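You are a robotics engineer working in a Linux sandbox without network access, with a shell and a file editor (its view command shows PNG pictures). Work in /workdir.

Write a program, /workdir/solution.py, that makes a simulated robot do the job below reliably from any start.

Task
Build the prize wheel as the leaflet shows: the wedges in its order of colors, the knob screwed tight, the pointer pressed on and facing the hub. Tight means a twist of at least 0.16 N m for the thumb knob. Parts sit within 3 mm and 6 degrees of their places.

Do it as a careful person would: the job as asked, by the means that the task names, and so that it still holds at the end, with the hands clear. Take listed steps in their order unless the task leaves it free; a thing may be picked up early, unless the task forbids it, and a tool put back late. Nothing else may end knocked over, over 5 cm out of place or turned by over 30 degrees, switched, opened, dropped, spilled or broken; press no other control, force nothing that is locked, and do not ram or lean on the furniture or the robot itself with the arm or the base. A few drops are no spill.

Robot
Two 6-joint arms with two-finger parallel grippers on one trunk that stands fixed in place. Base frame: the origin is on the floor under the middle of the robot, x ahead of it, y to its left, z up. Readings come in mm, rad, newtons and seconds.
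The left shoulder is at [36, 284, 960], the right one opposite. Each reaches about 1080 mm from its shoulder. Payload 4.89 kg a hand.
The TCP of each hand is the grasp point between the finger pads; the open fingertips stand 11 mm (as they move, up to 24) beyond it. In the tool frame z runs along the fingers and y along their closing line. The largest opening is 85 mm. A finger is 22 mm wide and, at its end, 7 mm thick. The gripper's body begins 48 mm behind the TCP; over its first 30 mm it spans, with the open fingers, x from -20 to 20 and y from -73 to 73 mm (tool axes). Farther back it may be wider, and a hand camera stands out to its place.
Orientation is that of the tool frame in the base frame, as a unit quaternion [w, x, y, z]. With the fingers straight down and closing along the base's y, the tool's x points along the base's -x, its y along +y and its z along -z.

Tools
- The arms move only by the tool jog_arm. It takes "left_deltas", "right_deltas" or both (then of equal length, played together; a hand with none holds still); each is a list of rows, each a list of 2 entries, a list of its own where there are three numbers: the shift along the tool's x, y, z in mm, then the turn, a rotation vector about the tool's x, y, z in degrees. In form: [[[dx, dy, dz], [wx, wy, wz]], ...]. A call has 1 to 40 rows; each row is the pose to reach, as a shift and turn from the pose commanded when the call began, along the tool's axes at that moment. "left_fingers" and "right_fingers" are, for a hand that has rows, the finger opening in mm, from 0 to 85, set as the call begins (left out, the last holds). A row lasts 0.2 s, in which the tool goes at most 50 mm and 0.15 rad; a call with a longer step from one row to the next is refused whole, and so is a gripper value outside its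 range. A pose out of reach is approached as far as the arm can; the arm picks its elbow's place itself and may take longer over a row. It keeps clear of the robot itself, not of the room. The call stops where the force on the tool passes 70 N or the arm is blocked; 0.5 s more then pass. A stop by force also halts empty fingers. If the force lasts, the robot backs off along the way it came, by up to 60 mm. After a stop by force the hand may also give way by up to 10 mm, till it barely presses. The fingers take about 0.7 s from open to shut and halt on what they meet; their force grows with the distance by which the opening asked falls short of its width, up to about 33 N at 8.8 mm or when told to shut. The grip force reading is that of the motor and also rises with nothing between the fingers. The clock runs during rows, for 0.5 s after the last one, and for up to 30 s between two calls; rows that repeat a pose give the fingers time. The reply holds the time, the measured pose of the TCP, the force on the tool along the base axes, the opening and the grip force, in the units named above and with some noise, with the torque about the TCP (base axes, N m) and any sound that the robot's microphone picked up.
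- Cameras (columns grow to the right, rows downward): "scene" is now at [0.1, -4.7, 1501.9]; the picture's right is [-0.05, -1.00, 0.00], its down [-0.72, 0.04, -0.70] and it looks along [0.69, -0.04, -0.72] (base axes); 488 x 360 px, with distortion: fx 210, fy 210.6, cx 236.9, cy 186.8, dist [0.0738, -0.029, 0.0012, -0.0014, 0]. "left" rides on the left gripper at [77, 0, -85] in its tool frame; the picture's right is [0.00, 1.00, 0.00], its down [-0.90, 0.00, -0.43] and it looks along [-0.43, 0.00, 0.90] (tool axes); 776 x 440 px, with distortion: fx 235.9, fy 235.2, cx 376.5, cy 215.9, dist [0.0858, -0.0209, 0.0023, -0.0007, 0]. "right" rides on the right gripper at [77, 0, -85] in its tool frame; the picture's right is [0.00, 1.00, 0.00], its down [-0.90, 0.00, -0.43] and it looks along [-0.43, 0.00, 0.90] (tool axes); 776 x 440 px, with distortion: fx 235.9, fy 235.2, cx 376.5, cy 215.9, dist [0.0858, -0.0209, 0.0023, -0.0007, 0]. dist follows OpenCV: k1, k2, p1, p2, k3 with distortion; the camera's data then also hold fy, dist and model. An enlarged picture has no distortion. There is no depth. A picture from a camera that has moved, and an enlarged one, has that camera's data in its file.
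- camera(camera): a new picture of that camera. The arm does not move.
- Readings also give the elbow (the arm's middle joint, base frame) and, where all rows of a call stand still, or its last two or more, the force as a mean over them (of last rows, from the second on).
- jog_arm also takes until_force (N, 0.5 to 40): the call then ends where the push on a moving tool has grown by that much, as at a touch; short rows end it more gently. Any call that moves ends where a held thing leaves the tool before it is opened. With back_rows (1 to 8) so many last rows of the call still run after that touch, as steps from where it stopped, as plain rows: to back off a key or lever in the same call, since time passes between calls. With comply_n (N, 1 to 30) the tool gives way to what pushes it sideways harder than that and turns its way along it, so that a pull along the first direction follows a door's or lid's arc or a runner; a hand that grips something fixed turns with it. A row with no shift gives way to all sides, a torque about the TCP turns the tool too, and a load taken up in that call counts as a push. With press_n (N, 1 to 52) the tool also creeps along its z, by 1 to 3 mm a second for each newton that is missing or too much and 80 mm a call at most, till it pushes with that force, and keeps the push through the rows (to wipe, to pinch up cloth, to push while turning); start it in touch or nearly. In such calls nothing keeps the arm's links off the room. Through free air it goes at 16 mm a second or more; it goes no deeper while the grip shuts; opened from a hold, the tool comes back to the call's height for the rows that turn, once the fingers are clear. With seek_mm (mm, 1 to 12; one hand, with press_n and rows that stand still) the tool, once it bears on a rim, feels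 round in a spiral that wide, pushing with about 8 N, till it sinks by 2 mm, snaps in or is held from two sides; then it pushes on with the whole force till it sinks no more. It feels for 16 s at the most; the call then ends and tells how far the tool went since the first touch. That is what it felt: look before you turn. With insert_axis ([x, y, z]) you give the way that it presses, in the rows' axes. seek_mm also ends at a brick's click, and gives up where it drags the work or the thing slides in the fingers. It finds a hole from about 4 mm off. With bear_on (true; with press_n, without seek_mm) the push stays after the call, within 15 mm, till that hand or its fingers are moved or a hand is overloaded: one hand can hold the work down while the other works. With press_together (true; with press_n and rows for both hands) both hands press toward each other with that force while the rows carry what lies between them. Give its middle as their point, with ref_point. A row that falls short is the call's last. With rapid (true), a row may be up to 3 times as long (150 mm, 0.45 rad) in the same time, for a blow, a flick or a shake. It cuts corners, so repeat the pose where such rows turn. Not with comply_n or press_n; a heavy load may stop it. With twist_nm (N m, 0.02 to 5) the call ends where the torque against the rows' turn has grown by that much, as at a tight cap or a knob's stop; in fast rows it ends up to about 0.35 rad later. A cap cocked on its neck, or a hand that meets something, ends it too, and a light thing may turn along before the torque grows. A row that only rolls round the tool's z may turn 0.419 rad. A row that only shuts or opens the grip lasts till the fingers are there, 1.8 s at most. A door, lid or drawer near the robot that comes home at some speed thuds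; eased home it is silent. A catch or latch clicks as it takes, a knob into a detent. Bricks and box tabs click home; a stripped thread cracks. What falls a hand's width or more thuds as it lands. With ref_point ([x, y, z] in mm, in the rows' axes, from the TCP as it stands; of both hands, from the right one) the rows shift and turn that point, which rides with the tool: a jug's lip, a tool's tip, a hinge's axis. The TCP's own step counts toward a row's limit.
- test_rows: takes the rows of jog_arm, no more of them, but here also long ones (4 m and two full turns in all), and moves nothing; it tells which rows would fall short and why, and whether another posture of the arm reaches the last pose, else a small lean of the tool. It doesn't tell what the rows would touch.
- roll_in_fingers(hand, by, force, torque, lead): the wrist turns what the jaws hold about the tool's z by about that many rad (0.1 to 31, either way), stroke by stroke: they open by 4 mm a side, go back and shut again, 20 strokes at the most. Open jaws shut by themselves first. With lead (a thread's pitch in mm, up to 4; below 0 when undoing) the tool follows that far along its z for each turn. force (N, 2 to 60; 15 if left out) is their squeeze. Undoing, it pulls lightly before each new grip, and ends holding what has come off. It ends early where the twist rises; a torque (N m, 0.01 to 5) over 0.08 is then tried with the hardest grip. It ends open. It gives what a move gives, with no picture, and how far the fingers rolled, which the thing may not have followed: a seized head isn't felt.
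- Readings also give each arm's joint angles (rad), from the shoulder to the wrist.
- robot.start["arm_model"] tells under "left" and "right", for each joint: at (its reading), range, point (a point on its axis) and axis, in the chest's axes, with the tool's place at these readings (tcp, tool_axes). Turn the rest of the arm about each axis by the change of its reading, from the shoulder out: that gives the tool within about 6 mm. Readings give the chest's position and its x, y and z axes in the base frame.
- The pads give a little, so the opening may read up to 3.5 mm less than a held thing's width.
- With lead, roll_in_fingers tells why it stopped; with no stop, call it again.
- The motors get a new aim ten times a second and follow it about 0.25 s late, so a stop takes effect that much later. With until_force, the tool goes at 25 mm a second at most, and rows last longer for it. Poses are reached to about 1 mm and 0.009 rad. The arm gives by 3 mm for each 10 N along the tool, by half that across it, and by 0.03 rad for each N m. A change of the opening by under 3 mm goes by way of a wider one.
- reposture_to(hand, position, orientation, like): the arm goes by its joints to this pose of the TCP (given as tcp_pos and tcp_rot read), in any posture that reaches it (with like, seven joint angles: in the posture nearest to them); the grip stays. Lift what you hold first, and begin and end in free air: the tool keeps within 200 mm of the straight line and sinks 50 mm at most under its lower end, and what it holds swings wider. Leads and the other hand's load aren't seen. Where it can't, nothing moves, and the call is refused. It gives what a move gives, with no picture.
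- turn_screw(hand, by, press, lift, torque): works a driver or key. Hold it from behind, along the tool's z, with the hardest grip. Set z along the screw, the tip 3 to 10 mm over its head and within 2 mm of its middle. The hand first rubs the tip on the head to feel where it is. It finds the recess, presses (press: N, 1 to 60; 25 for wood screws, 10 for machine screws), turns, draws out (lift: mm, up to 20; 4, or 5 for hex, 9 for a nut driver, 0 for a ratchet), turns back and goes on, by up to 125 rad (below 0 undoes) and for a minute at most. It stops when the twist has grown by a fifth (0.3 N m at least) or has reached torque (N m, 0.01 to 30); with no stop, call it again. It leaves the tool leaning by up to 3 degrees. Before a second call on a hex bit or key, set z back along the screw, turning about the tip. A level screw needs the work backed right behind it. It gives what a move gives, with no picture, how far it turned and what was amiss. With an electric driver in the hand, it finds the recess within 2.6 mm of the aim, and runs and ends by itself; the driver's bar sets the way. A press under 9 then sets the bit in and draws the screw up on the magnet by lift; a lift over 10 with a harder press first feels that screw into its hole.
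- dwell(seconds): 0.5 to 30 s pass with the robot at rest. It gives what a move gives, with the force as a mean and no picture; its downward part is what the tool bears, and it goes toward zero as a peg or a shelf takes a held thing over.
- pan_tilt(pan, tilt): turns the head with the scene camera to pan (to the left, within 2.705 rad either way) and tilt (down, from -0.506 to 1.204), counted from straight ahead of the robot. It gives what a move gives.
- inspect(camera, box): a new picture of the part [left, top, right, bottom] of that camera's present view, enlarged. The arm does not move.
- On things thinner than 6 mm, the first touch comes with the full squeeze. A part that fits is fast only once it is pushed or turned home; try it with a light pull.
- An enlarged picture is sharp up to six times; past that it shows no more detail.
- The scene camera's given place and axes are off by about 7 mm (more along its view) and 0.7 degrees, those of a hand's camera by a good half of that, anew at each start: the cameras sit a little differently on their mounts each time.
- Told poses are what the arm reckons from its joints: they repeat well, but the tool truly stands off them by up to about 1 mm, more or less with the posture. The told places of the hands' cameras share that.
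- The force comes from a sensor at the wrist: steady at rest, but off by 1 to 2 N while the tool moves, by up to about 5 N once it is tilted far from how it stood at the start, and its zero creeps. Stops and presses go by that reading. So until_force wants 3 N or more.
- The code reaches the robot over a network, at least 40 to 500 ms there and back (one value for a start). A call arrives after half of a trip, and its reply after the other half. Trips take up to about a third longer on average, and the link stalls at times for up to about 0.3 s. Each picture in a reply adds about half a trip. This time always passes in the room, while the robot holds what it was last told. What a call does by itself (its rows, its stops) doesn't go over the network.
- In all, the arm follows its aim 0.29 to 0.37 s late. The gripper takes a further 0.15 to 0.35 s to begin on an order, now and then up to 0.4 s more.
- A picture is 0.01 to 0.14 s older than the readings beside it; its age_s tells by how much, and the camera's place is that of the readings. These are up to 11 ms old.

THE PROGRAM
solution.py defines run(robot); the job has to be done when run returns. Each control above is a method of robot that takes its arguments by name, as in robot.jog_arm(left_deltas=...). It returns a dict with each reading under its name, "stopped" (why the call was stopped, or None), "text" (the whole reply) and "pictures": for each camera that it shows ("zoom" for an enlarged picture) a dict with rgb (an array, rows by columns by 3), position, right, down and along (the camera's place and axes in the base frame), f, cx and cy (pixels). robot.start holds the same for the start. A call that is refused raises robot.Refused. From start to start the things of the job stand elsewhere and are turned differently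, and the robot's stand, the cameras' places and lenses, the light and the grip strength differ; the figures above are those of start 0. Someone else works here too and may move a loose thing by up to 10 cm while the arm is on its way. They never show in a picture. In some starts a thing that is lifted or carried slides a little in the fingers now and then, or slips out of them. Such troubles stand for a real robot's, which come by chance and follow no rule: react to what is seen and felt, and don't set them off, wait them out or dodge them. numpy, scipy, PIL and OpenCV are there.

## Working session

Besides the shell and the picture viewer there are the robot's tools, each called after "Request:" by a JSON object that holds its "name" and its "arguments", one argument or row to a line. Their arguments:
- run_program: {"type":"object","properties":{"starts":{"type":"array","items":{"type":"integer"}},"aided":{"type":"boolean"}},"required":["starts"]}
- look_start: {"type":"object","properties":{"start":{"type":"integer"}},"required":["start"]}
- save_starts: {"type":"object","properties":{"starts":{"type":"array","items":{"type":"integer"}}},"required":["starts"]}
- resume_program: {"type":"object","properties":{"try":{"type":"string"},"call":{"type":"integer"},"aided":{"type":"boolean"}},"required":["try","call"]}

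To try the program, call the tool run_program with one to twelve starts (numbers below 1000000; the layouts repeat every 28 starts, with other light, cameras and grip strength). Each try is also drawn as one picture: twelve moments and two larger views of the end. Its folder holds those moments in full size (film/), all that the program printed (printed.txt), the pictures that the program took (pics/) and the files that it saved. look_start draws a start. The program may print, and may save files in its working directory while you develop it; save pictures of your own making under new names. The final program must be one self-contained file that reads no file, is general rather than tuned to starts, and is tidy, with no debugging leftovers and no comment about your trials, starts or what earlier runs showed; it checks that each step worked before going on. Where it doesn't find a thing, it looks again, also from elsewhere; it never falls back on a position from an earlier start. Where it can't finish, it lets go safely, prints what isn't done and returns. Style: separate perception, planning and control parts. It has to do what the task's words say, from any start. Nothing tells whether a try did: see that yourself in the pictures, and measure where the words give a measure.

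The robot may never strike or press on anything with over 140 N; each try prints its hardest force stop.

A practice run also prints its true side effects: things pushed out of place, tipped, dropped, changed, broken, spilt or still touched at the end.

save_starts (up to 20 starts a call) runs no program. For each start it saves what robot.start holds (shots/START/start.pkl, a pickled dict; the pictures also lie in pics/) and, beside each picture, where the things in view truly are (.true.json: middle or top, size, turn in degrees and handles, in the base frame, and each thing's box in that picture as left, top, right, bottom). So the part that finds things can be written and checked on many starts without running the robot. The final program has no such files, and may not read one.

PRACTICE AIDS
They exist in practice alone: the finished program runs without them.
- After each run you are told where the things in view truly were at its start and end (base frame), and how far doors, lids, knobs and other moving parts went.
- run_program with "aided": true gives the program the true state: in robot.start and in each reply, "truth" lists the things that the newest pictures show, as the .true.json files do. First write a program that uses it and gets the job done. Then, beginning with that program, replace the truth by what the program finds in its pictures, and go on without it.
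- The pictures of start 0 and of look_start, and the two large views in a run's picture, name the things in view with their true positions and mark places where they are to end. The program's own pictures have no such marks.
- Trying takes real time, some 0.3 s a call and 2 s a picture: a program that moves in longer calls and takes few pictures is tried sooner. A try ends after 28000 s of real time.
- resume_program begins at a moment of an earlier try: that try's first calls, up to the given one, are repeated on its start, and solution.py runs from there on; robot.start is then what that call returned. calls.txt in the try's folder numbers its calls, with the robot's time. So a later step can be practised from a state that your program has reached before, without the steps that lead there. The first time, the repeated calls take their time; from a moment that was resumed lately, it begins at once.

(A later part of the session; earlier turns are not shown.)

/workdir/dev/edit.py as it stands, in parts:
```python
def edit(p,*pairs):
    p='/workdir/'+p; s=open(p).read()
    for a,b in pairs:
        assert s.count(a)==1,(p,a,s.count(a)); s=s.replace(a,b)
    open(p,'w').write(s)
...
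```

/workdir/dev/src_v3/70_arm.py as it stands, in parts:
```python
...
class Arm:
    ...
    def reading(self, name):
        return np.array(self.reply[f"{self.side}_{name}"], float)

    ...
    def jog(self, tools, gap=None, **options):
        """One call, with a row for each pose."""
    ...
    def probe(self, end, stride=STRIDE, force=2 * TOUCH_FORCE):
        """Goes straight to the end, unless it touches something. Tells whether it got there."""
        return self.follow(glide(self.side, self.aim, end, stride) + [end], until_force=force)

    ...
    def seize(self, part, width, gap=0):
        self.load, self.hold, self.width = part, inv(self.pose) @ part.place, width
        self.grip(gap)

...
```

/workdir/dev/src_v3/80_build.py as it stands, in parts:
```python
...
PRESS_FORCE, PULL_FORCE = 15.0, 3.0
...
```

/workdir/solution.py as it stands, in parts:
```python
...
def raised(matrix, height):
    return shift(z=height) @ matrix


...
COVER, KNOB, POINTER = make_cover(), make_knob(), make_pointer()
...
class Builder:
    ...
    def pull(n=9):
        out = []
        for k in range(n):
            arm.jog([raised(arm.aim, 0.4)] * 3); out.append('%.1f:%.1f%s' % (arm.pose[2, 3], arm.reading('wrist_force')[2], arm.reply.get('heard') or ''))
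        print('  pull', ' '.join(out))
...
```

```bash
cd /workdir && ls && wc -l src/* && cat src/70_arm.py
```

```text
build.py
dev
lg.sh
mont.py
pics
reach.py
runs
shots
solution.py
src
start0
truth.py
  224 src/10_geometry.py
  301 src/20_kit.py
  213 src/30_view.py
  421 src/40_find.py
  350 src/60_plan.py
  315 src/70_arm.py
  256 src/80_build.py
 2080 total
# ======================================================================
# Control
# ======================================================================

TOUCH_FORCE = 5.0
PATCHES = np.array([[830, 460], [830, 0], [830, -460]])    # together all that the arms reach
PATCH_SIZE = (700, 580)
# The views that calibrate a hand's camera: step to the side, distance, swivel and lean.
VANTAGES = ((0, 150, 0, 0), (0, 70, -90, 0), (70, 60, 0, -15),
            (0, 70, 90, 0), (-70, 60, 0, 0), (0, 90, 0, 25))


class Eye:
    """A camera, with what has been learnt of its mount and its colours."""

    def __init__(self, robot, name, carrier=np.eye(4)):
        picture = robot.start["pictures"][name]
        self.robot, self.name, self.lens = robot, name, Lens(picture)
        self.bracket = inv(carrier) @ told_pose(picture)
        self.mount, self.balance = np.eye(4), np.ones(3)

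    def look(self, points, carrier=np.eye(4)):
        """An enlarged view that takes in the points."""
        pixels = self.lens.project(apply(inv(carrier @ self.bracket @ self.mount), points))
        low = np.clip(pixels.min(0), 0, self.lens.size * 5 // 6)
        high = np.clip(pixels.max(0), low + 20, self.lens.size)
        reply = self.robot.inspect(camera=self.name, box=[int(edge) for edge in (*low, *high)])
        return View(reply["pictures"]["zoom"], self.mount, self.balance)


class Arm:
    """One arm with its gripper and its camera."""

    def __init__(self, robot, side, bench):
        self.robot, self.side, self.bench = robot, side, bench
        self.reply = robot.start
        self.aim = self.pose    # the commanded pose, from which rows count
        self.order = None       # the commanded opening
        self.load = None        # the part in the fingers
        self.hold = None        # its pose in the tool frame
        self.width = 0.0        # its width between the pads
        self.eye = Eye(robot, side, self.pose)

    def reading(self, name):
        return np.array(self.reply[f"{self.side}_{name}"], float)

    @property
    def pose(self):
        rotation = Rotation.from_quat(np.roll(self.reading("tcp_rot"), -1))
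        return pose(self.reading("tcp_pos"), rotation.as_matrix())

    @property
    def gap(self):
        return float(self.reading("finger_gap"))

    def look(self, points):
        return self.eye.look(points, self.pose).behind(hand_solids(self.gap, self.pose))

    def jog(self, tools, gap=None, **options):
        """One call, with a row for each pose."""
        rows = [step_of(inv(self.aim) @ tool).reshape(2, 3).tolist() for tool in tools]
        if gap not in (None, self.order):
            self.order = options[f"{self.side}_fingers"] = float(gap)
        self.reply = self.robot.jog_arm(**{f"{self.side}_deltas": rows}, **options)
        error = step_of(inv(tools[-1]) @ self.pose)
        arrived = not self.reply["stopped"] and norm(error) < 2
        self.aim = tools[-1] @ motion(error * (0.25 if arrived else 1))
        if self.load:
            self.load.place = self.pose @ self.hold
            if abs(self.gap - self.width + 1) > 4:
                self.load = None
                raise Setback("the fingers don't hold it")

    def follow(self, tools, gap=None, **options):
        """Runs through the poses. Tells whether nothing stopped it."""
        while tools:
            turns = [angle_between(self.aim, tool) for tool in tools[:40]]
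            count = next((k + 1 for k, angle in enumerate(turns) if angle > 150), len(turns))
            self.jog(tools[:count], gap, **options)
            if self.reply["stopped"]:
                return False
            tools = tools[count:]
        return True

    def probe(self, end, stride=STRIDE, force=2 * TOUCH_FORCE):
        """Goes straight to the end, unless it touches something. Tells whether it got there."""
        return self.follow(glide(self.side, self.aim, end, stride) + [end], until_force=force)

    def move(self, end):
        if not self.probe(end):
            raise Setback(f"the {self.side} hand met something")

    def lower(self, end, stride=5.0, beyond=0.0, force=TOUCH_FORCE):
        """Sinks to the end, or that much beyond, unless it touches. Gives the height left."""
        self.follow(glide(self.side, self.aim, raised(end, -beyond), stride), until_force=force)
        return self.pose[2, 3] - end[2, 3]

    def travel(self, end, gap=None):
        """Goes to the end by a clear route."""
        balls = np.vstack([hand_balls(self.gap), hand_balls(gap or self.gap)])
        if self.load:
            balls = np.vstack([balls, load_balls(self.load.kind, self.hold)])
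        route = plan_route(self.bench, self.side, self.aim, end, balls, self.load)
        if self.follow(route, gap) and mismatch(end, self.pose) > 2:
            self.move(end)
        if mismatch(end, self.pose) > 5:
            raise Setback(f"the {self.side} arm fell short ({self.reply['stopped']})")

    def face(self, point, distance, swivel=0, lean=0):
        """Takes the open hand to where its camera sees the point."""
        self.travel(plan_lookout(self.bench, self.side, point, distance, swivel, lean), WIDE_OPEN)

    def seize(self, part, width, gap=0):
        self.load, self.hold, self.width = part, inv(self.pose) @ part.place, width
        self.grip(gap)

    def twist_about(self, point):
        """The torque on the hand about the vertical through a point, in N m."""
        lever = (self.pose[:3, 3] - point) / 1000
        return (self.reading("wrist_torque") + np.cross(lever, self.reading("wrist_force")))[2]

    def grip(self, gap):
        self.jog([self.aim], gap)

    def release(self):
        self.load = None
        self.grip(opening_for(max(self.width, self.gap)))

    def feel_round(self):
        down = self.aim[:3, :3].T @ -UP
        self.jog([self.aim] * 8, press_n=8, seek_mm=3, insert_axis=down.tolist())
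        self.aim = self.pose


class Scout:
    """Keeps the bench up to date by looking."""

    def __init__(self, robot, bench):
        self.bench, self.scene = bench, Eye(robot, "scene")
        self.arms = {side: Arm(robot, side, bench) for side in SIDES}
        self.working = None     # the arm that was taken last

    def park(self, but=None):
        for side, arm in self.arms.items():
            if side != but and apart(arm.pose, rest_pose(side)) > 10:
                arm.travel(rest_pose(side))

    def take_arm(self, side):
        """One arm works at a time."""
        self.park(but=side)
        self.working = self.arms[side]
        return self.working

    def nearest_arm(self, point):
        return self.take_arm("left" if point[1] > 0 else "right")

    def take_stock(self):
        """Finds the kit, reads the leaflet and calibrates the three cameras."""
        bench = self.bench
        self.park()
        self.scene.balance = colour_balance(*self.patch(PATCHES[1]), 250)
        self.place_table()
        if not any(part.kind is WEDGE for part in self.survey()):
            raise Setback("the kit doesn't show")
        if bench.stand.place is None:
            self.scour(bench.stand)
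        self.place_leaflet()
        self.calibrate_scene([self.calibrate_hand(side) for side in SIDES])
        self.place_table()
        self.place_leaflet()
        self.learn_order()
        for part in bench.parts:
            if part.place is None:
                self.scour(part)
        bench.stand.fitted = True

    def patch(self, centre):
        return self.scene.look(at_height(rectangle(*PATCH_SIZE) + centre, TABLE_Z)), centre

    def survey(self, known=()):
        """Looks over the table from the head. Parts that don't show keep their last places."""
        bench, found = self.bench, {}
        self.park()
        patches = [self.patch(centre) for centre in PATCHES]
        for group in ([bench.stand], [bench.disc], bench.parts):
            screens = solids_of([*found, *(thing for thing in bench.all_but() if thing.fitted)])
            found |= find_parts(bench, [(view.behind(screens), centre) for view, centre in patches],
                                [part for part in group if not (part.fitted or part in found)])
            for part in found.keys() - known:
                part.place = found[part].standing_at(TABLE_Z, part.kind)
        return found

    def place_table(self):
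        view = self.scene.look(at_height(rectangle(*TABLE_SIZE + 300) + PATCHES[1], TABLE_Z))
        self.bench.table = find_table(view, PATCHES[1])
        if self.bench.table is None:
            raise Setback("the table doesn't show")

    def place_leaflet(self):
        behind = list(itertools.product((100, 450), (-330, 330), (0, 270)))
        view = self.scene.look(self.bench.stand.place[:3, 3] + behind)
        self.bench.leaflet.place = find_leaflet(view, self.bench.stand.place)
        if self.bench.leaflet.place is None:
            raise Setback("the leaflet doesn't show")

    def learn_order(self):
        """Reads the wedges' pockets. The leaflet's steps fill them clockwise from its top left."""
        bench, place = self.bench, self.bench.leaflet.place
        page = apply(place, LEAFLET.shape.points)
        pockets = read_leaflet(self.scene.look(page), place, bench.wedges)
        if not pockets:
            arm = self.nearest_arm(place[:3, 3])
            arm.face(place[:3, 3], 240, lean=45)
            pockets = read_leaflet(arm.look(page), place, bench.wedges)
        if not pockets:
            raise Setback("the leaflet can't be read")
        bench.pockets = pockets
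        bench.wedges.sort(key=lambda wedge: (3 * SECTOR - pockets[wedge]) % 360)
        print("Leaflet, clockwise:", ", ".join(wedge.name for wedge in bench.wedges))

    def calibrate_hand(self, side):
        """Looks at a near part with clear edges from several sides. Gives that part."""
        bench, arm = self.bench, self.take_arm(side)
        models = [part for part in bench.all_but()
                  if part.kind is DISC or part.kind is WEDGE and max(part.colour) > 100]
        model = min(models, key=lambda part: norm(part.place[:3, 3] - base_of(side))
                    + 150 * len(part.letdowns))
        model.letdowns.append(arm.aim)
        sightings = []
        for aside, *vantage in VANTAGES:
            centre = model.place[:3, 3]
            arm.face(centre + [0, aside, 20], *vantage)
            if not sightings:
                around = arm.look(widened(model.corners, 60))
                arm.eye.balance = colour_balance(around, centre[:2], model.kind.radius + 10)
                self.sight(arm, model, 130)
            sightings.append((model, self.sight(arm, model, 25)))
            mount, places, misfit = calibrate(sightings)
            if misfit > 2.5:
                raise Setback(f"the {side} camera's views disagree")
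            arm.eye.mount, model.place = mount, places[model]
        model.letdowns.pop()
        return model

    def calibrate_scene(self, models):
        """Fits the head's camera to the parts that the hands' cameras have measured."""
        found = self.survey(known=models)
        if not all(model in found for model in models):
            raise Setback("a part has gone out of sight")
        mount, places, misfit = calibrate(list(found.items()), known=models)
        if misfit > 3:
            raise Setback("the cameras disagree")
        self.scene.mount = mount
        for part, place in places.items():
            part.place = place

    def sight(self, arm, part, reach=15, lost=False, leeway=0.0):
        """Finds a part anew near its last place, with a hand's camera."""
        screens = solids_of(thing for thing in self.bench.assembly if thing is not part)
        view = arm.look(widened(part.corners, reach)).behind(screens)
        sighting = recognise(view, self.bench, part, reach, lost, leeway)
        if sighting is None:
            raise Setback(f"the {part.name} is not where it was")
        part.place = sighting.place
        return sighting

    def scour(self, part, hints=()):
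        """Searches with the hands' cameras, around the hinted places and then all over."""
        guesses = [shift(ahead) @ hint for ahead in (0, 60) for hint in hints if hint is not None]
        guesses += [upright(*spot, TABLE_Z) for spot in self.bench.grid(190, 80)]
        swivel = (-50, 0, 50)[len(part.letdowns) % 3]
        for guess in guesses:
            arm = self.nearest_arm(guess[:3, 3])
            part.place = guess
            try:
                for distance, reach, leeway in ((190, 110, 0.2), (80, 35, 0)):
                    arm.face(part.centre, distance, swivel)
                    self.sight(arm, part, reach, lost=True, leeway=leeway)
                return
            except Setback:
                part.place = None
        raise Setback(f"the {part.name} is nowhere to be seen")

    def look_over(self):
        """Measures the stand and the wheel from above. Gives the arm that did."""
        bench = self.bench
        arm = self.nearest_arm(bench.stand.place[:3, 3])
        arm.face(bench.stand.place[:3, 3], 150)
        self.sight_work(arm, bench.collar, 100)
        if bench.wheel:
            self.sight_work(arm, bench.cover)
        return arm

    def sight_load(self, arm):
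        """Measures how the part now sits in the fingers."""
        part = arm.load
        view = arm.look(widened(part.corners, 6))
        sighting = measure_held(view, part.kind, arm.pose, arm.hold)
        if sighting.support < 0.5:
            raise Setback("it has shifted too far in the fingers")
        part.place, arm.hold = sighting.place, inv(arm.pose) @ sighting.place

    def sight_work(self, arm, part, reach=6):
        """Measures the wheel, or the stand, that the part is to go on."""
        bench = self.bench
        on_wheel = part.kind in (WEDGE, COVER, KNOB)
        group = bench.wheel if on_wheel else [bench.stand]
        others = [thing for thing in bench.all_but(*group) if thing in (*bench.assembly, part)]
        view = arm.look(widened(group[0].corners, reach)).behind(solids_of(others))
        sighting = recognise_group(view, group, TABLE_Z + on_wheel * SEATS[DISC][2, 3])
        if sighting.support < 0.45:
            raise Setback("the stand or the wheel has moved")
        (bench.move_wheel if on_wheel else bench.move_stand)(sighting.place)
```

```bash
cd /workdir && cat src/80_build.py
```

```text
ATTEMPTS = 8
TIGHT_TWIST, FULL_TWIST = 0.2, 0.38     # N m; safely over the 0.16 that counts as tight
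PRESS_FORCE, PULL_FORCE = 15.0, 3.0


class Builder:
    """Carries out the leaflet's steps."""

    def __init__(self, robot):
        self.troubles = (Setback, robot.Refused)
        self.bench = Bench()
        self.scout = Scout(robot, self.bench)

    def build(self):
        bench = self.bench
        try:
            self.persist("kit", self.scout.take_stock)
            self.fit_up_to(bench.wedges[-1])
            self.persist("wheel", self.review_wedges)
            self.fit_up_to(bench.pointer)
        except self.troubles as trouble:
            print(f"Giving up: {trouble}")
        self.withdraw()
        missing = ", ".join(part.name for part in bench.loose)
        print(f"Not fitted: {missing}" if missing else "The prize wheel is complete.")

    def fit_up_to(self, last):
        parts = self.bench.parts
        for part in parts[:parts.index(last) + 1]:
            if not part.fitted:
                self.persist(part.name, functools.partial(self.install, part),
                             functools.partial(self.regroup, part))
                print(f"Fitted: {part.name}")

    def persist(self, subject, step, recover=None):
        for attempt in range(ATTEMPTS):
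            try:
                if attempt and recover:
                    recover()
                return step()
            except self.troubles as trouble:
                print(f"Trouble with the {subject}: {trouble}")
        raise Setback(f"{ATTEMPTS} attempts with the {subject} failed")

    def regroup(self, part):
        """Empties the hands and finds out where everything is now."""
        part.letdowns.append(self.scout.working.aim)
        for arm in self.scout.arms.values():
            self.empty(arm)
        last = part.place
        self.scout.survey()
        self.scout.look_over()
        hints = [part.place] * (part.place is not last) + [last, self.bench.seat(part)]
        self.scout.scour(part, hints)

    def review_wedges(self):
        """Looks the wedges over before the cover locks them in. A doubtful one counts as loose."""
        arm = self.scout.look_over()
        for wedge in self.bench.wedges:
            with contextlib.suppress(Setback):
                self.scout.sight(arm, wedge)
                if norm(self.offset(wedge)) < 3:
                    wedge.place = self.bench.seat(wedge)
                    continue
            print(f"The {wedge.name} needs a closer look")
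            wedge.place, wedge.fitted = None, False

    def withdraw(self):
        for arm in self.scout.arms.values():
            try:
                self.empty(arm)
                arm.travel(rest_pose(arm.side), WIDE_OPEN)
            except self.troubles as trouble:
                print(f"The {arm.side} hand could not withdraw: {trouble}")

    def empty(self, arm):
        part = arm.load
        if part and not self.is_on(part):
            move = Move(arm.side, inv(arm.hold), arm.width)
            landing = plan_landing(self.bench, part, move, stopovers(self.bench, part, 20))
            self.set_down(arm, cheapest([landing], "there is no room to set it down").goal)
        elif part or arm.reading("grasp_force") > 2:
            arm.release()

    def install(self, part):
        if part.place is None:
            self.scout.scour(part, [self.bench.seat(part)])
        if not self.is_on(part):
            arm, goal = self.fetch(part)
            self.insert(arm, part, goal)
            self.leave_on(arm, part)
        if part.kind is KNOB:
            self.screw(part)
        if part.kind is POINTER:
            self.press_home(part)
        self.accept(part)

    def accept(self, part):
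        if not self.is_on(part):
            raise Setback("it doesn't sit right")
        part.place, part.fitted = self.bench.seat(part) @ turn(z=self.offset(part)[5]), True

    def offset(self, part):
        """The part's shift and turn from its seat."""
        return step_of(inv(part.kind.twin(self.bench.seat(part), part.place)) @ part.place)

    def is_on(self, part):
        """Whether the part sits in its place, or has only to be screwed or pressed home."""
        offset = self.offset(part)
        aside, height, tilt, yaw = norm(offset[:2]), offset[2], norm(offset[3:5]), abs(offset[5])
        if part.kind is WEDGE:
            return aside < 2.5 and abs(height) < 1.5 and tilt < 1.8 and yaw < 3
        threaded = aside < 6    # so near, the axle or the post runs through it and centres it
        aligned = tilt < 3 and (yaw < 5 or part.kind is KNOB)
        return threaded and aligned and -3 < height < part.kind.drive + 2

    def approach(self, part, plan):
        """Brings an open hand round the part, looking first. Gives the arm and the planned move."""
        hover = hover_for(part.kind)
        for _ in range(3):
            move, expected = plan(self.bench, part), part.place
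            arm = self.scout.take_arm(move.side)
            arm.travel(raised(expected @ move.grasp, hover), opening_for(move.width))
            self.scout.sight(arm, part)
            if mismatch(expected, part.place) < 5:
                arm.move(raised(part.place @ move.grasp, hover - 18))
                if arm.lower(part.place @ move.grasp) > 2:
                    raise Setback("the fingers met something")
                return arm, move
        raise Setback("it doesn't stay put")

    def fetch(self, part):
        """Picks the part up in a grasp that serves at its seat. Gives the arm and the goal."""
        for _ in range(5):
            arm, move = self.approach(part, plan_move)
            arm.seize(part, move.width)
            if not arm.probe(raised(arm.aim, 12)):
                arm.release()
                raise Setback("it doesn't lift freely")
            if apart(move.goal, self.bench.seat(part)) < 1:
                return arm, move.goal
            self.set_down(arm, move.goal)
        raise Setback("no grasp gets it to its seat")

    def set_down(self, arm, goal):
        arm.travel(raised(goal @ inv(arm.hold), 15))
        arm.lower(goal @ inv(arm.hold), stride=3, beyond=8)
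        self.let_go(arm, arm.load, back=40)

    def let_go(self, arm, part, back=0):
        """Opens, draws the fingers back, rises and looks where the part has stayed."""
        arm.release()
        if back:
            arm.move(arm.aim @ shift(z=-back))
        arm.move(raised(arm.aim, hover_for(part.kind) - back / 2))
        self.scout.sight(arm, part, 15 + back / 2)

    def leave_on(self, arm, part):
        """Lets go of a part on its seat, and checks by eye that it is on."""
        self.let_go(arm, part)
        if part.kind is not DISC:
            self.scout.sight_work(arm, part)
        if not self.is_on(part):
            raise Setback("it doesn't sit right")

    def insert(self, arm, part, goal):
        """Lines the held part up over its seat by eye, and slides it down by feel."""
        def home():
            return part.kind.twin(self.bench.seat(part), goal) @ inv(arm.hold)

        def line_up(go, height, tolerance):
            for _ in range(4):
                expected = home()
                go(raised(expected, height))
                self.scout.sight_load(arm)
                if part.kind is not DISC:   # which hides the stand
                    self.scout.sight_work(arm, part)
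                if mismatch(expected, home()) < tolerance:
                    return
            raise Setback("it can't be lined up")

        line_up(arm.travel, max(part.kind.entry + 18, 38), 8)
        for attempt in range(3):
            line_up(arm.move, part.kind.entry + 9, 3)
            arm.move(raised(home(), part.kind.entry + 6))
            seeks = attempt // 2 if part.kind is WEDGE else 2   # a seek turns the wheel along
            if self.slide_down(arm, home()[2, 3] + part.kind.drive, seeks):
                return
        raise Setback("it doesn't go down to its seat")

    def slide_down(self, arm, z, seeks):
        """Lowers the tool to a height, feeling round where it catches. Tells whether it did."""
        slack = 0.8 + arm.load.kind.entry / 9   # a part well down the axle drops the rest
        for caught in range(seeks + 1):
            if caught:
                arm.feel_round()
            if arm.lower(raised(arm.aim, z - arm.aim[2, 3]), stride=3, beyond=2.5) < slack:
                return True
        return False

    def press_home(self, pointer):
        """Presses the pointer on, tries it with a light pull and presses again."""
        arm, _ = self.approach(pointer, plan_move)
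        arm.seize(pointer, POINTER.width)
        arm.lower(arm.aim, stride=1, beyond=14, force=PRESS_FORCE)
        loose = arm.probe(raised(arm.aim, 6), stride=0.2, force=PULL_FORCE)
        arm.lower(arm.aim, stride=1, beyond=20, force=PRESS_FORCE)
        self.leave_on(arm, pointer)
        if loose:
            raise Setback("it came off at a light pull")

    def screw(self, knob):
        for _ in range(8):
            self.run_down(knob)
            if self.tighten(knob):
                if self.offset(knob)[2] > 2.5:
                    raise Setback("it binds before it is down")
                return
        raise Setback("it doesn't get tight")

    def run_down(self, knob):
        """Turns the knob in long strokes with a light grip, till it resists or should be down."""
        arm, stroke = self.approach(knob, plan_stroke)
        angle = SECTOR * (round(-yaw_of(inv(knob.place) @ stroke.goal) / SECTOR) % 8)
        stride = 23 if tilt_of(stroke.grasp) > 178 else 12
        axle, start = pose(knob.place[:3, 3]), arm.aim
        while True:
            arm.seize(knob, KNOB.width, gap=KNOB.width - 4)
            turning = helix(start, axle, angle, stride)
            if not arm.follow(turning, rapid=True, twist_nm=0.1) or self.offset(knob)[2] < -1.5:
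                break
            arm.release()
            back = [raised(tool, -THREAD_PITCH * angle / 360) for tool in [*turning[-2::-1], start]]
            arm.follow(back, rapid=True)
            start = back[-1]
        self.let_go(arm, knob)

    def tighten(self, knob):
        """Turns on in small steps with the hardest grip. Tells whether the knob got tight."""
        arm, _ = self.approach(knob, plan_stroke)
        axle, twists = knob.place[:3, 3], []
        arm.jog([arm.aim] * 4)
        idle = arm.twist_about(axle)
        arm.seize(knob, KNOB.width)
        for tool in helix(arm.aim, pose(axle), SECTOR, 2.5):
            arm.jog([tool] * 4)
            twists.append(arm.twist_about(axle) - idle)
            if twists[-1] > FULL_TWIST:
                break
        self.leave_on(arm, knob)
        print(f"The knob took a twist of {max(twists):.2f} N m")
        return twists[-1] > FULL_TWIST or np.percentile(twists, 75) > TIGHT_TWIST


def run(robot):
    Builder(robot).build()
```

```bash
cd /workdir && cat dev/x_pull.py; cat build.py; ls runs | tail -8; cat dev/edit.py; for d in $(ls -d runs/* | tail -3); do echo $d; ls $d; cat $d/printed.txt 2>/dev/null | cut -c1-260 | tail -50; done
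```

```text
def run(robot):
    start = dict(robot.dwell(seconds=0.5))
    side = min(SIDES, key=lambda s: start[s + '_tcp_pos'][2])
    arm = Arm.__new__(Arm); arm.robot, arm.side, arm.reply, arm.order, arm.load = robot, side, start, None, None; arm.aim = arm.pose
    def say(t): print(t, 'z %.1f' % arm.pose[2, 3], arm.reading('wrist_force'), 'g', arm.gap, arm.reading('grasp_force'), arm.reply.get('heard') or '', (arm.reply['stopped'] or '')[:22])
    def pull(n=9):
        out = []
        for k in range(n):
            arm.jog([raised(arm.aim, 0.4)] * 3); out.append('%.1f:%.1f%s' % (arm.pose[2, 3], arm.reading('wrist_force')[2], arm.reply.get('heard') or ''))
        print('  pull', ' '.join(out))
    say(side)
    arm.lower(arm.aim, stride=1, beyond=14, force=15); say('press'); print(arm.reply['text'][:300])
    r = arm.probe(raised(arm.aim, 6), stride=0.2, force=3); say('probe %s' % r)
    for f in (15, 15, 25):
        arm.lower(arm.aim, stride=1, beyond=20, force=f); say('press %d' % f); pull()
"""python3 build.py [final | dev [state.pkl] [extra.py]]"""
import sys,glob,base64,zlib
s=''.join(open(f).read() for f in sorted(glob.glob('/workdir/src/*.py')))
if sys.argv[1]=='dev':
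    s+=open('/workdir/dev/hook.py').read()
    for a in sys.argv[2:]:
        s+='\nRESUME = %r\n'%base64.b64encode(zlib.compress(open(a,'rb').read())) if a.endswith('.pkl') else open(a).read()
open('/workdir/solution.py','w').write(s); compile(s,'solution.py','exec'); print(s.count('\n'),'lines')
019_start2805
019_start2806
019_start2807
019_start2808
019_start2809
019_start2810
019_start2811
020_start2801
def edit(p,*pairs):
    p='/workdir/'+p; s=open(p).read()
    for a,b in pairs:
        assert s.count(a)==1,(p,a,s.count(a)); s=s.replace(a,b)
    open(p,'w').write(s)
def swap(p,start,end,new):
    """replace from the start marker up to (not including) the end marker"""
    p='/workdir/'+p; s=open(p).read(); assert s.count(start)==1,(start,s.count(start))
    i=s.index(start); j=s.index(end,i+1) if end else len(s)
    open(p,'w').write(s[:i]+new+s[j:])
runs/019_start2810
calls.txt
film
film.png
pics
printed.txt
solution.py
Leaflet, clockwise: yellow wedge, blue wedge, white wedge, red wedge, orange wedge, black wedge, green wedge, purple wedge
Fitted: collar
Fitted: disc
Fitted: yellow wedge
Fitted: blue wedge
Fitted: white wedge
Fitted: red wedge
Fitted: orange wedge
Fitted: black wedge
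Fitted: green wedge
Fitted: purple wedge
Fitted: hub cover
The knob took a twist of 0.46 N m
Fitted: knob
Fitted: pointer
The prize wheel is complete.
runs/019_start2811
calls.txt
film
film.png
pics
printed.txt
solution.py
Trouble with the kit: a part has gone out of sight
Leaflet, clockwise: yellow wedge, blue wedge, white wedge, red wedge, orange wedge, black wedge, green wedge, purple wedge
Fitted: collar
Fitted: disc
Fitted: yellow wedge
Fitted: blue wedge
Fitted: white wedge
Fitted: red wedge
Fitted: orange wedge
Fitted: black wedge
Fitted: green wedge
Fitted: purple wedge
Fitted: hub cover
The knob took a twist of 0.43 N m
Fitted: knob
Fitted: pointer
The prize wheel is complete.
runs/020_start2801
calls.txt
film
film.png
printed.txt
solution.py
left z 814.1 [-0.5  0.7  0.5] g 24.0 39.2  
press z 812.9 [-0.7  0.8  1. ] g 24.0 38.9 snap stopped in row 11 (lef
time: 906.8
left_tcp_pos: [744.4, -61.2, 812.9]
left_tcp_rot: [-0.001, 0.711, 0.703, 0.0]
left_wrist_force: [-0.7, 0.8, 1.0]
left_wrist_torque: [-0.1, -0.12, 0.0]
left_finger_gap: 24.0
left_grasp_force: 38.9
left_joint angles: [0.452, 1.0, 0.0, 0.922, 1.922, 1.573, -1.129]
left_elbow: [379.1, 257.1,
probe True z 817.8 [-0.8  0.  -0.2] g 24.0 38.9 pop 
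press 15 z 812.9 [-0.1  0.8  1.4] g 24.0 38.6 snap stopped in row 15 (lef
  pull 812.9:0.9 812.9:0.5 812.9:-2.0 812.9:-2.7 812.9:-5.4 812.9:-5.2 812.9:-5.4 815.8:0.0pop 815.6:0.0
press 15 z 812.7 [-0.6 -0.1  2.1] g 24.0 38.5 snap stopped in row 13 (lef
  pull 812.7:1.4 812.7:1.2 812.7:-1.7 812.7:-1.8 812.7:-4.8 812.7:-5.1 812.7:-5.3 815.9:0.6pop 815.7:0.2
press 25 z 813.0 [-1.8  0.5  4.7] g 24.0 39.0 snap stopped in row 18 (lef
  pull 813.0:1.7 813.0:0.9 813.0:-1.9 813.0:-1.8 813.0:-2.0 813.0:-4.8 813.0:-5.0 816.0:0.3pop 815.7:0.2
```

```bash
cd /workdir && grep -n "POINTER" src/*.py | head -30; sed -n 1,60p src/10_geometry.py
```

```text
src/20_kit.py:180:COVER, KNOB, POINTER = make_cover(), make_knob(), make_pointer()
src/20_kit.py:184:         KNOB: shift(z=AXLE_SHOULDER), POINTER: shift(POST_X, 0, BOARD_TOP)}
src/20_kit.py:229:        self.pointer = Part("pointer", POINTER, (225, 50, 40))
src/80_build.py:94:        if part.kind is POINTER:
src/80_build.py:204:        arm.seize(pointer, POINTER.width)
"""Builds the prize wheel as its leaflet shows.

Perception fits models of the kit's edges to enlarged pictures. Planning picks an arm, a grasp
and a clear route for each part. Control lines the part up by eye, seats it by feel and checks
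the result; after any trouble it finds the part again and repeats the step.
"""

import contextlib
import copy
import functools
import itertools
from dataclasses import dataclass, field, replace

import cv2
import numpy as np
from numpy.lib.stride_tricks import sliding_window_view
from numpy.linalg import inv, norm
from scipy.optimize import least_squares, linear_sum_assignment
from scipy.spatial import KDTree
from scipy.spatial.transform import Rotation

# ======================================================================
# Geometry. Poses are 4 x 4 matrices; lengths are in mm, angles in degrees.
# ======================================================================

UP = np.array([0.0, 0.0, 1.0])


def pose(position=(0, 0, 0), rotation=np.eye(3)):
    matrix = np.eye(4)
    matrix[:3, :3], matrix[:3, 3] = rotation, position
    return matrix


def shift(x=0.0, y=0.0, z=0.0):
    return pose((x, y, z))


def turn(x=0.0, y=0.0, z=0.0):
    return pose(rotation=Rotation.from_rotvec([x, y, z], degrees=True).as_matrix())


def motion(step):
    """The pose for six numbers: a shift and a rotation vector."""
    return shift(*step[:3]) @ turn(*step[3:])


def step_of(matrix):
    return np.r_[matrix[:3, 3], Rotation.from_matrix(matrix[:3, :3]).as_rotvec(degrees=True)]


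def upright(x, y, z, yaw=0.0):
    return shift(x, y, z) @ turn(z=yaw)


def apply(matrix, points):
    return np.asarray(points, float) @ matrix[:3, :3].T + matrix[:3, 3]


def bearing(vector):
```

```bash
cd /workdir/dev && python3 - <<'EOF'
from edit import *
edit('src/70_arm.py',
('TOUCH_FORCE = 5.0\n','TOUCH_FORCE, PULL_FORCE = 5.0, 1.5\n'),
('''    def grip(self, gap):
''','''    def settle(self):
        """Stands still for a moment, which steadies the force readings."""
        self.jog([self.aim] * 4)

    def tug(self, idle):
        """Rises in tiny steps. Tells whether the held part stands a light pull."""
        for _ in range(12):
            self.jog([raised(self.aim, 0.4)] * 3)
            if (idle - self.reading("wrist_force"))[2] > PULL_FORCE:
                return True
        return False

    def grip(self, gap):
'''))
edit('src/80_build.py',
('PRESS_FORCE, PULL_FORCE = 15.0, 3.0\n','PRESS_FORCE = 15.0\n'),
('''        arm.seize(pointer, POINTER.width)
''','''        arm.settle()
        idle = arm.reading("wrist_force")
        arm.seize(pointer, POINTER.width)
'''),
('        loose = arm.probe(raised(arm.aim, 6), stride=0.2, force=PULL_FORCE)\n','        fast = arm.tug(idle)\n'),
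('        if loose:\n','        if not fast:\n'),
('        arm.jog([arm.aim] * 4)\n','        arm.settle()\n'))
EOF
cd /workdir && python3 build.py final && python3 dev/lint.py && diff solution.py dev/solution_019.py
```

```text
2094 lines
0 long lines of 2094
1514c1514
< TOUCH_FORCE, PULL_FORCE = 5.0, 1.5
---
> TOUCH_FORCE = 5.0
1631,1642d1630
<     def settle(self):
<         """Stands still for a moment, which steadies the force readings."""
<         self.jog([self.aim] * 4)
< 
<     def tug(self, idle):
<         """Rises in tiny steps. Tells whether the held part stands a light pull."""
<         for _ in range(12):
<             self.jog([raised(self.aim, 0.4)] * 3)
<             if (idle - self.reading("wrist_force"))[2] > PULL_FORCE:
<                 return True
<         return False
< 
1839c1827
< PRESS_FORCE = 15.0
---
> PRESS_FORCE, PULL_FORCE = 15.0, 3.0
2040,2041d2027
<         arm.settle()
<         idle = arm.reading("wrist_force")
2044c2030
<         fast = arm.tug(idle)
---
>         loose = arm.probe(raised(arm.aim, 6), stride=0.2, force=PULL_FORCE)
2047c2033
<         if not fast:
---
>         if loose:
2080c2066
<         arm.settle()
---
>         arm.jog([arm.aim] * 4)
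```

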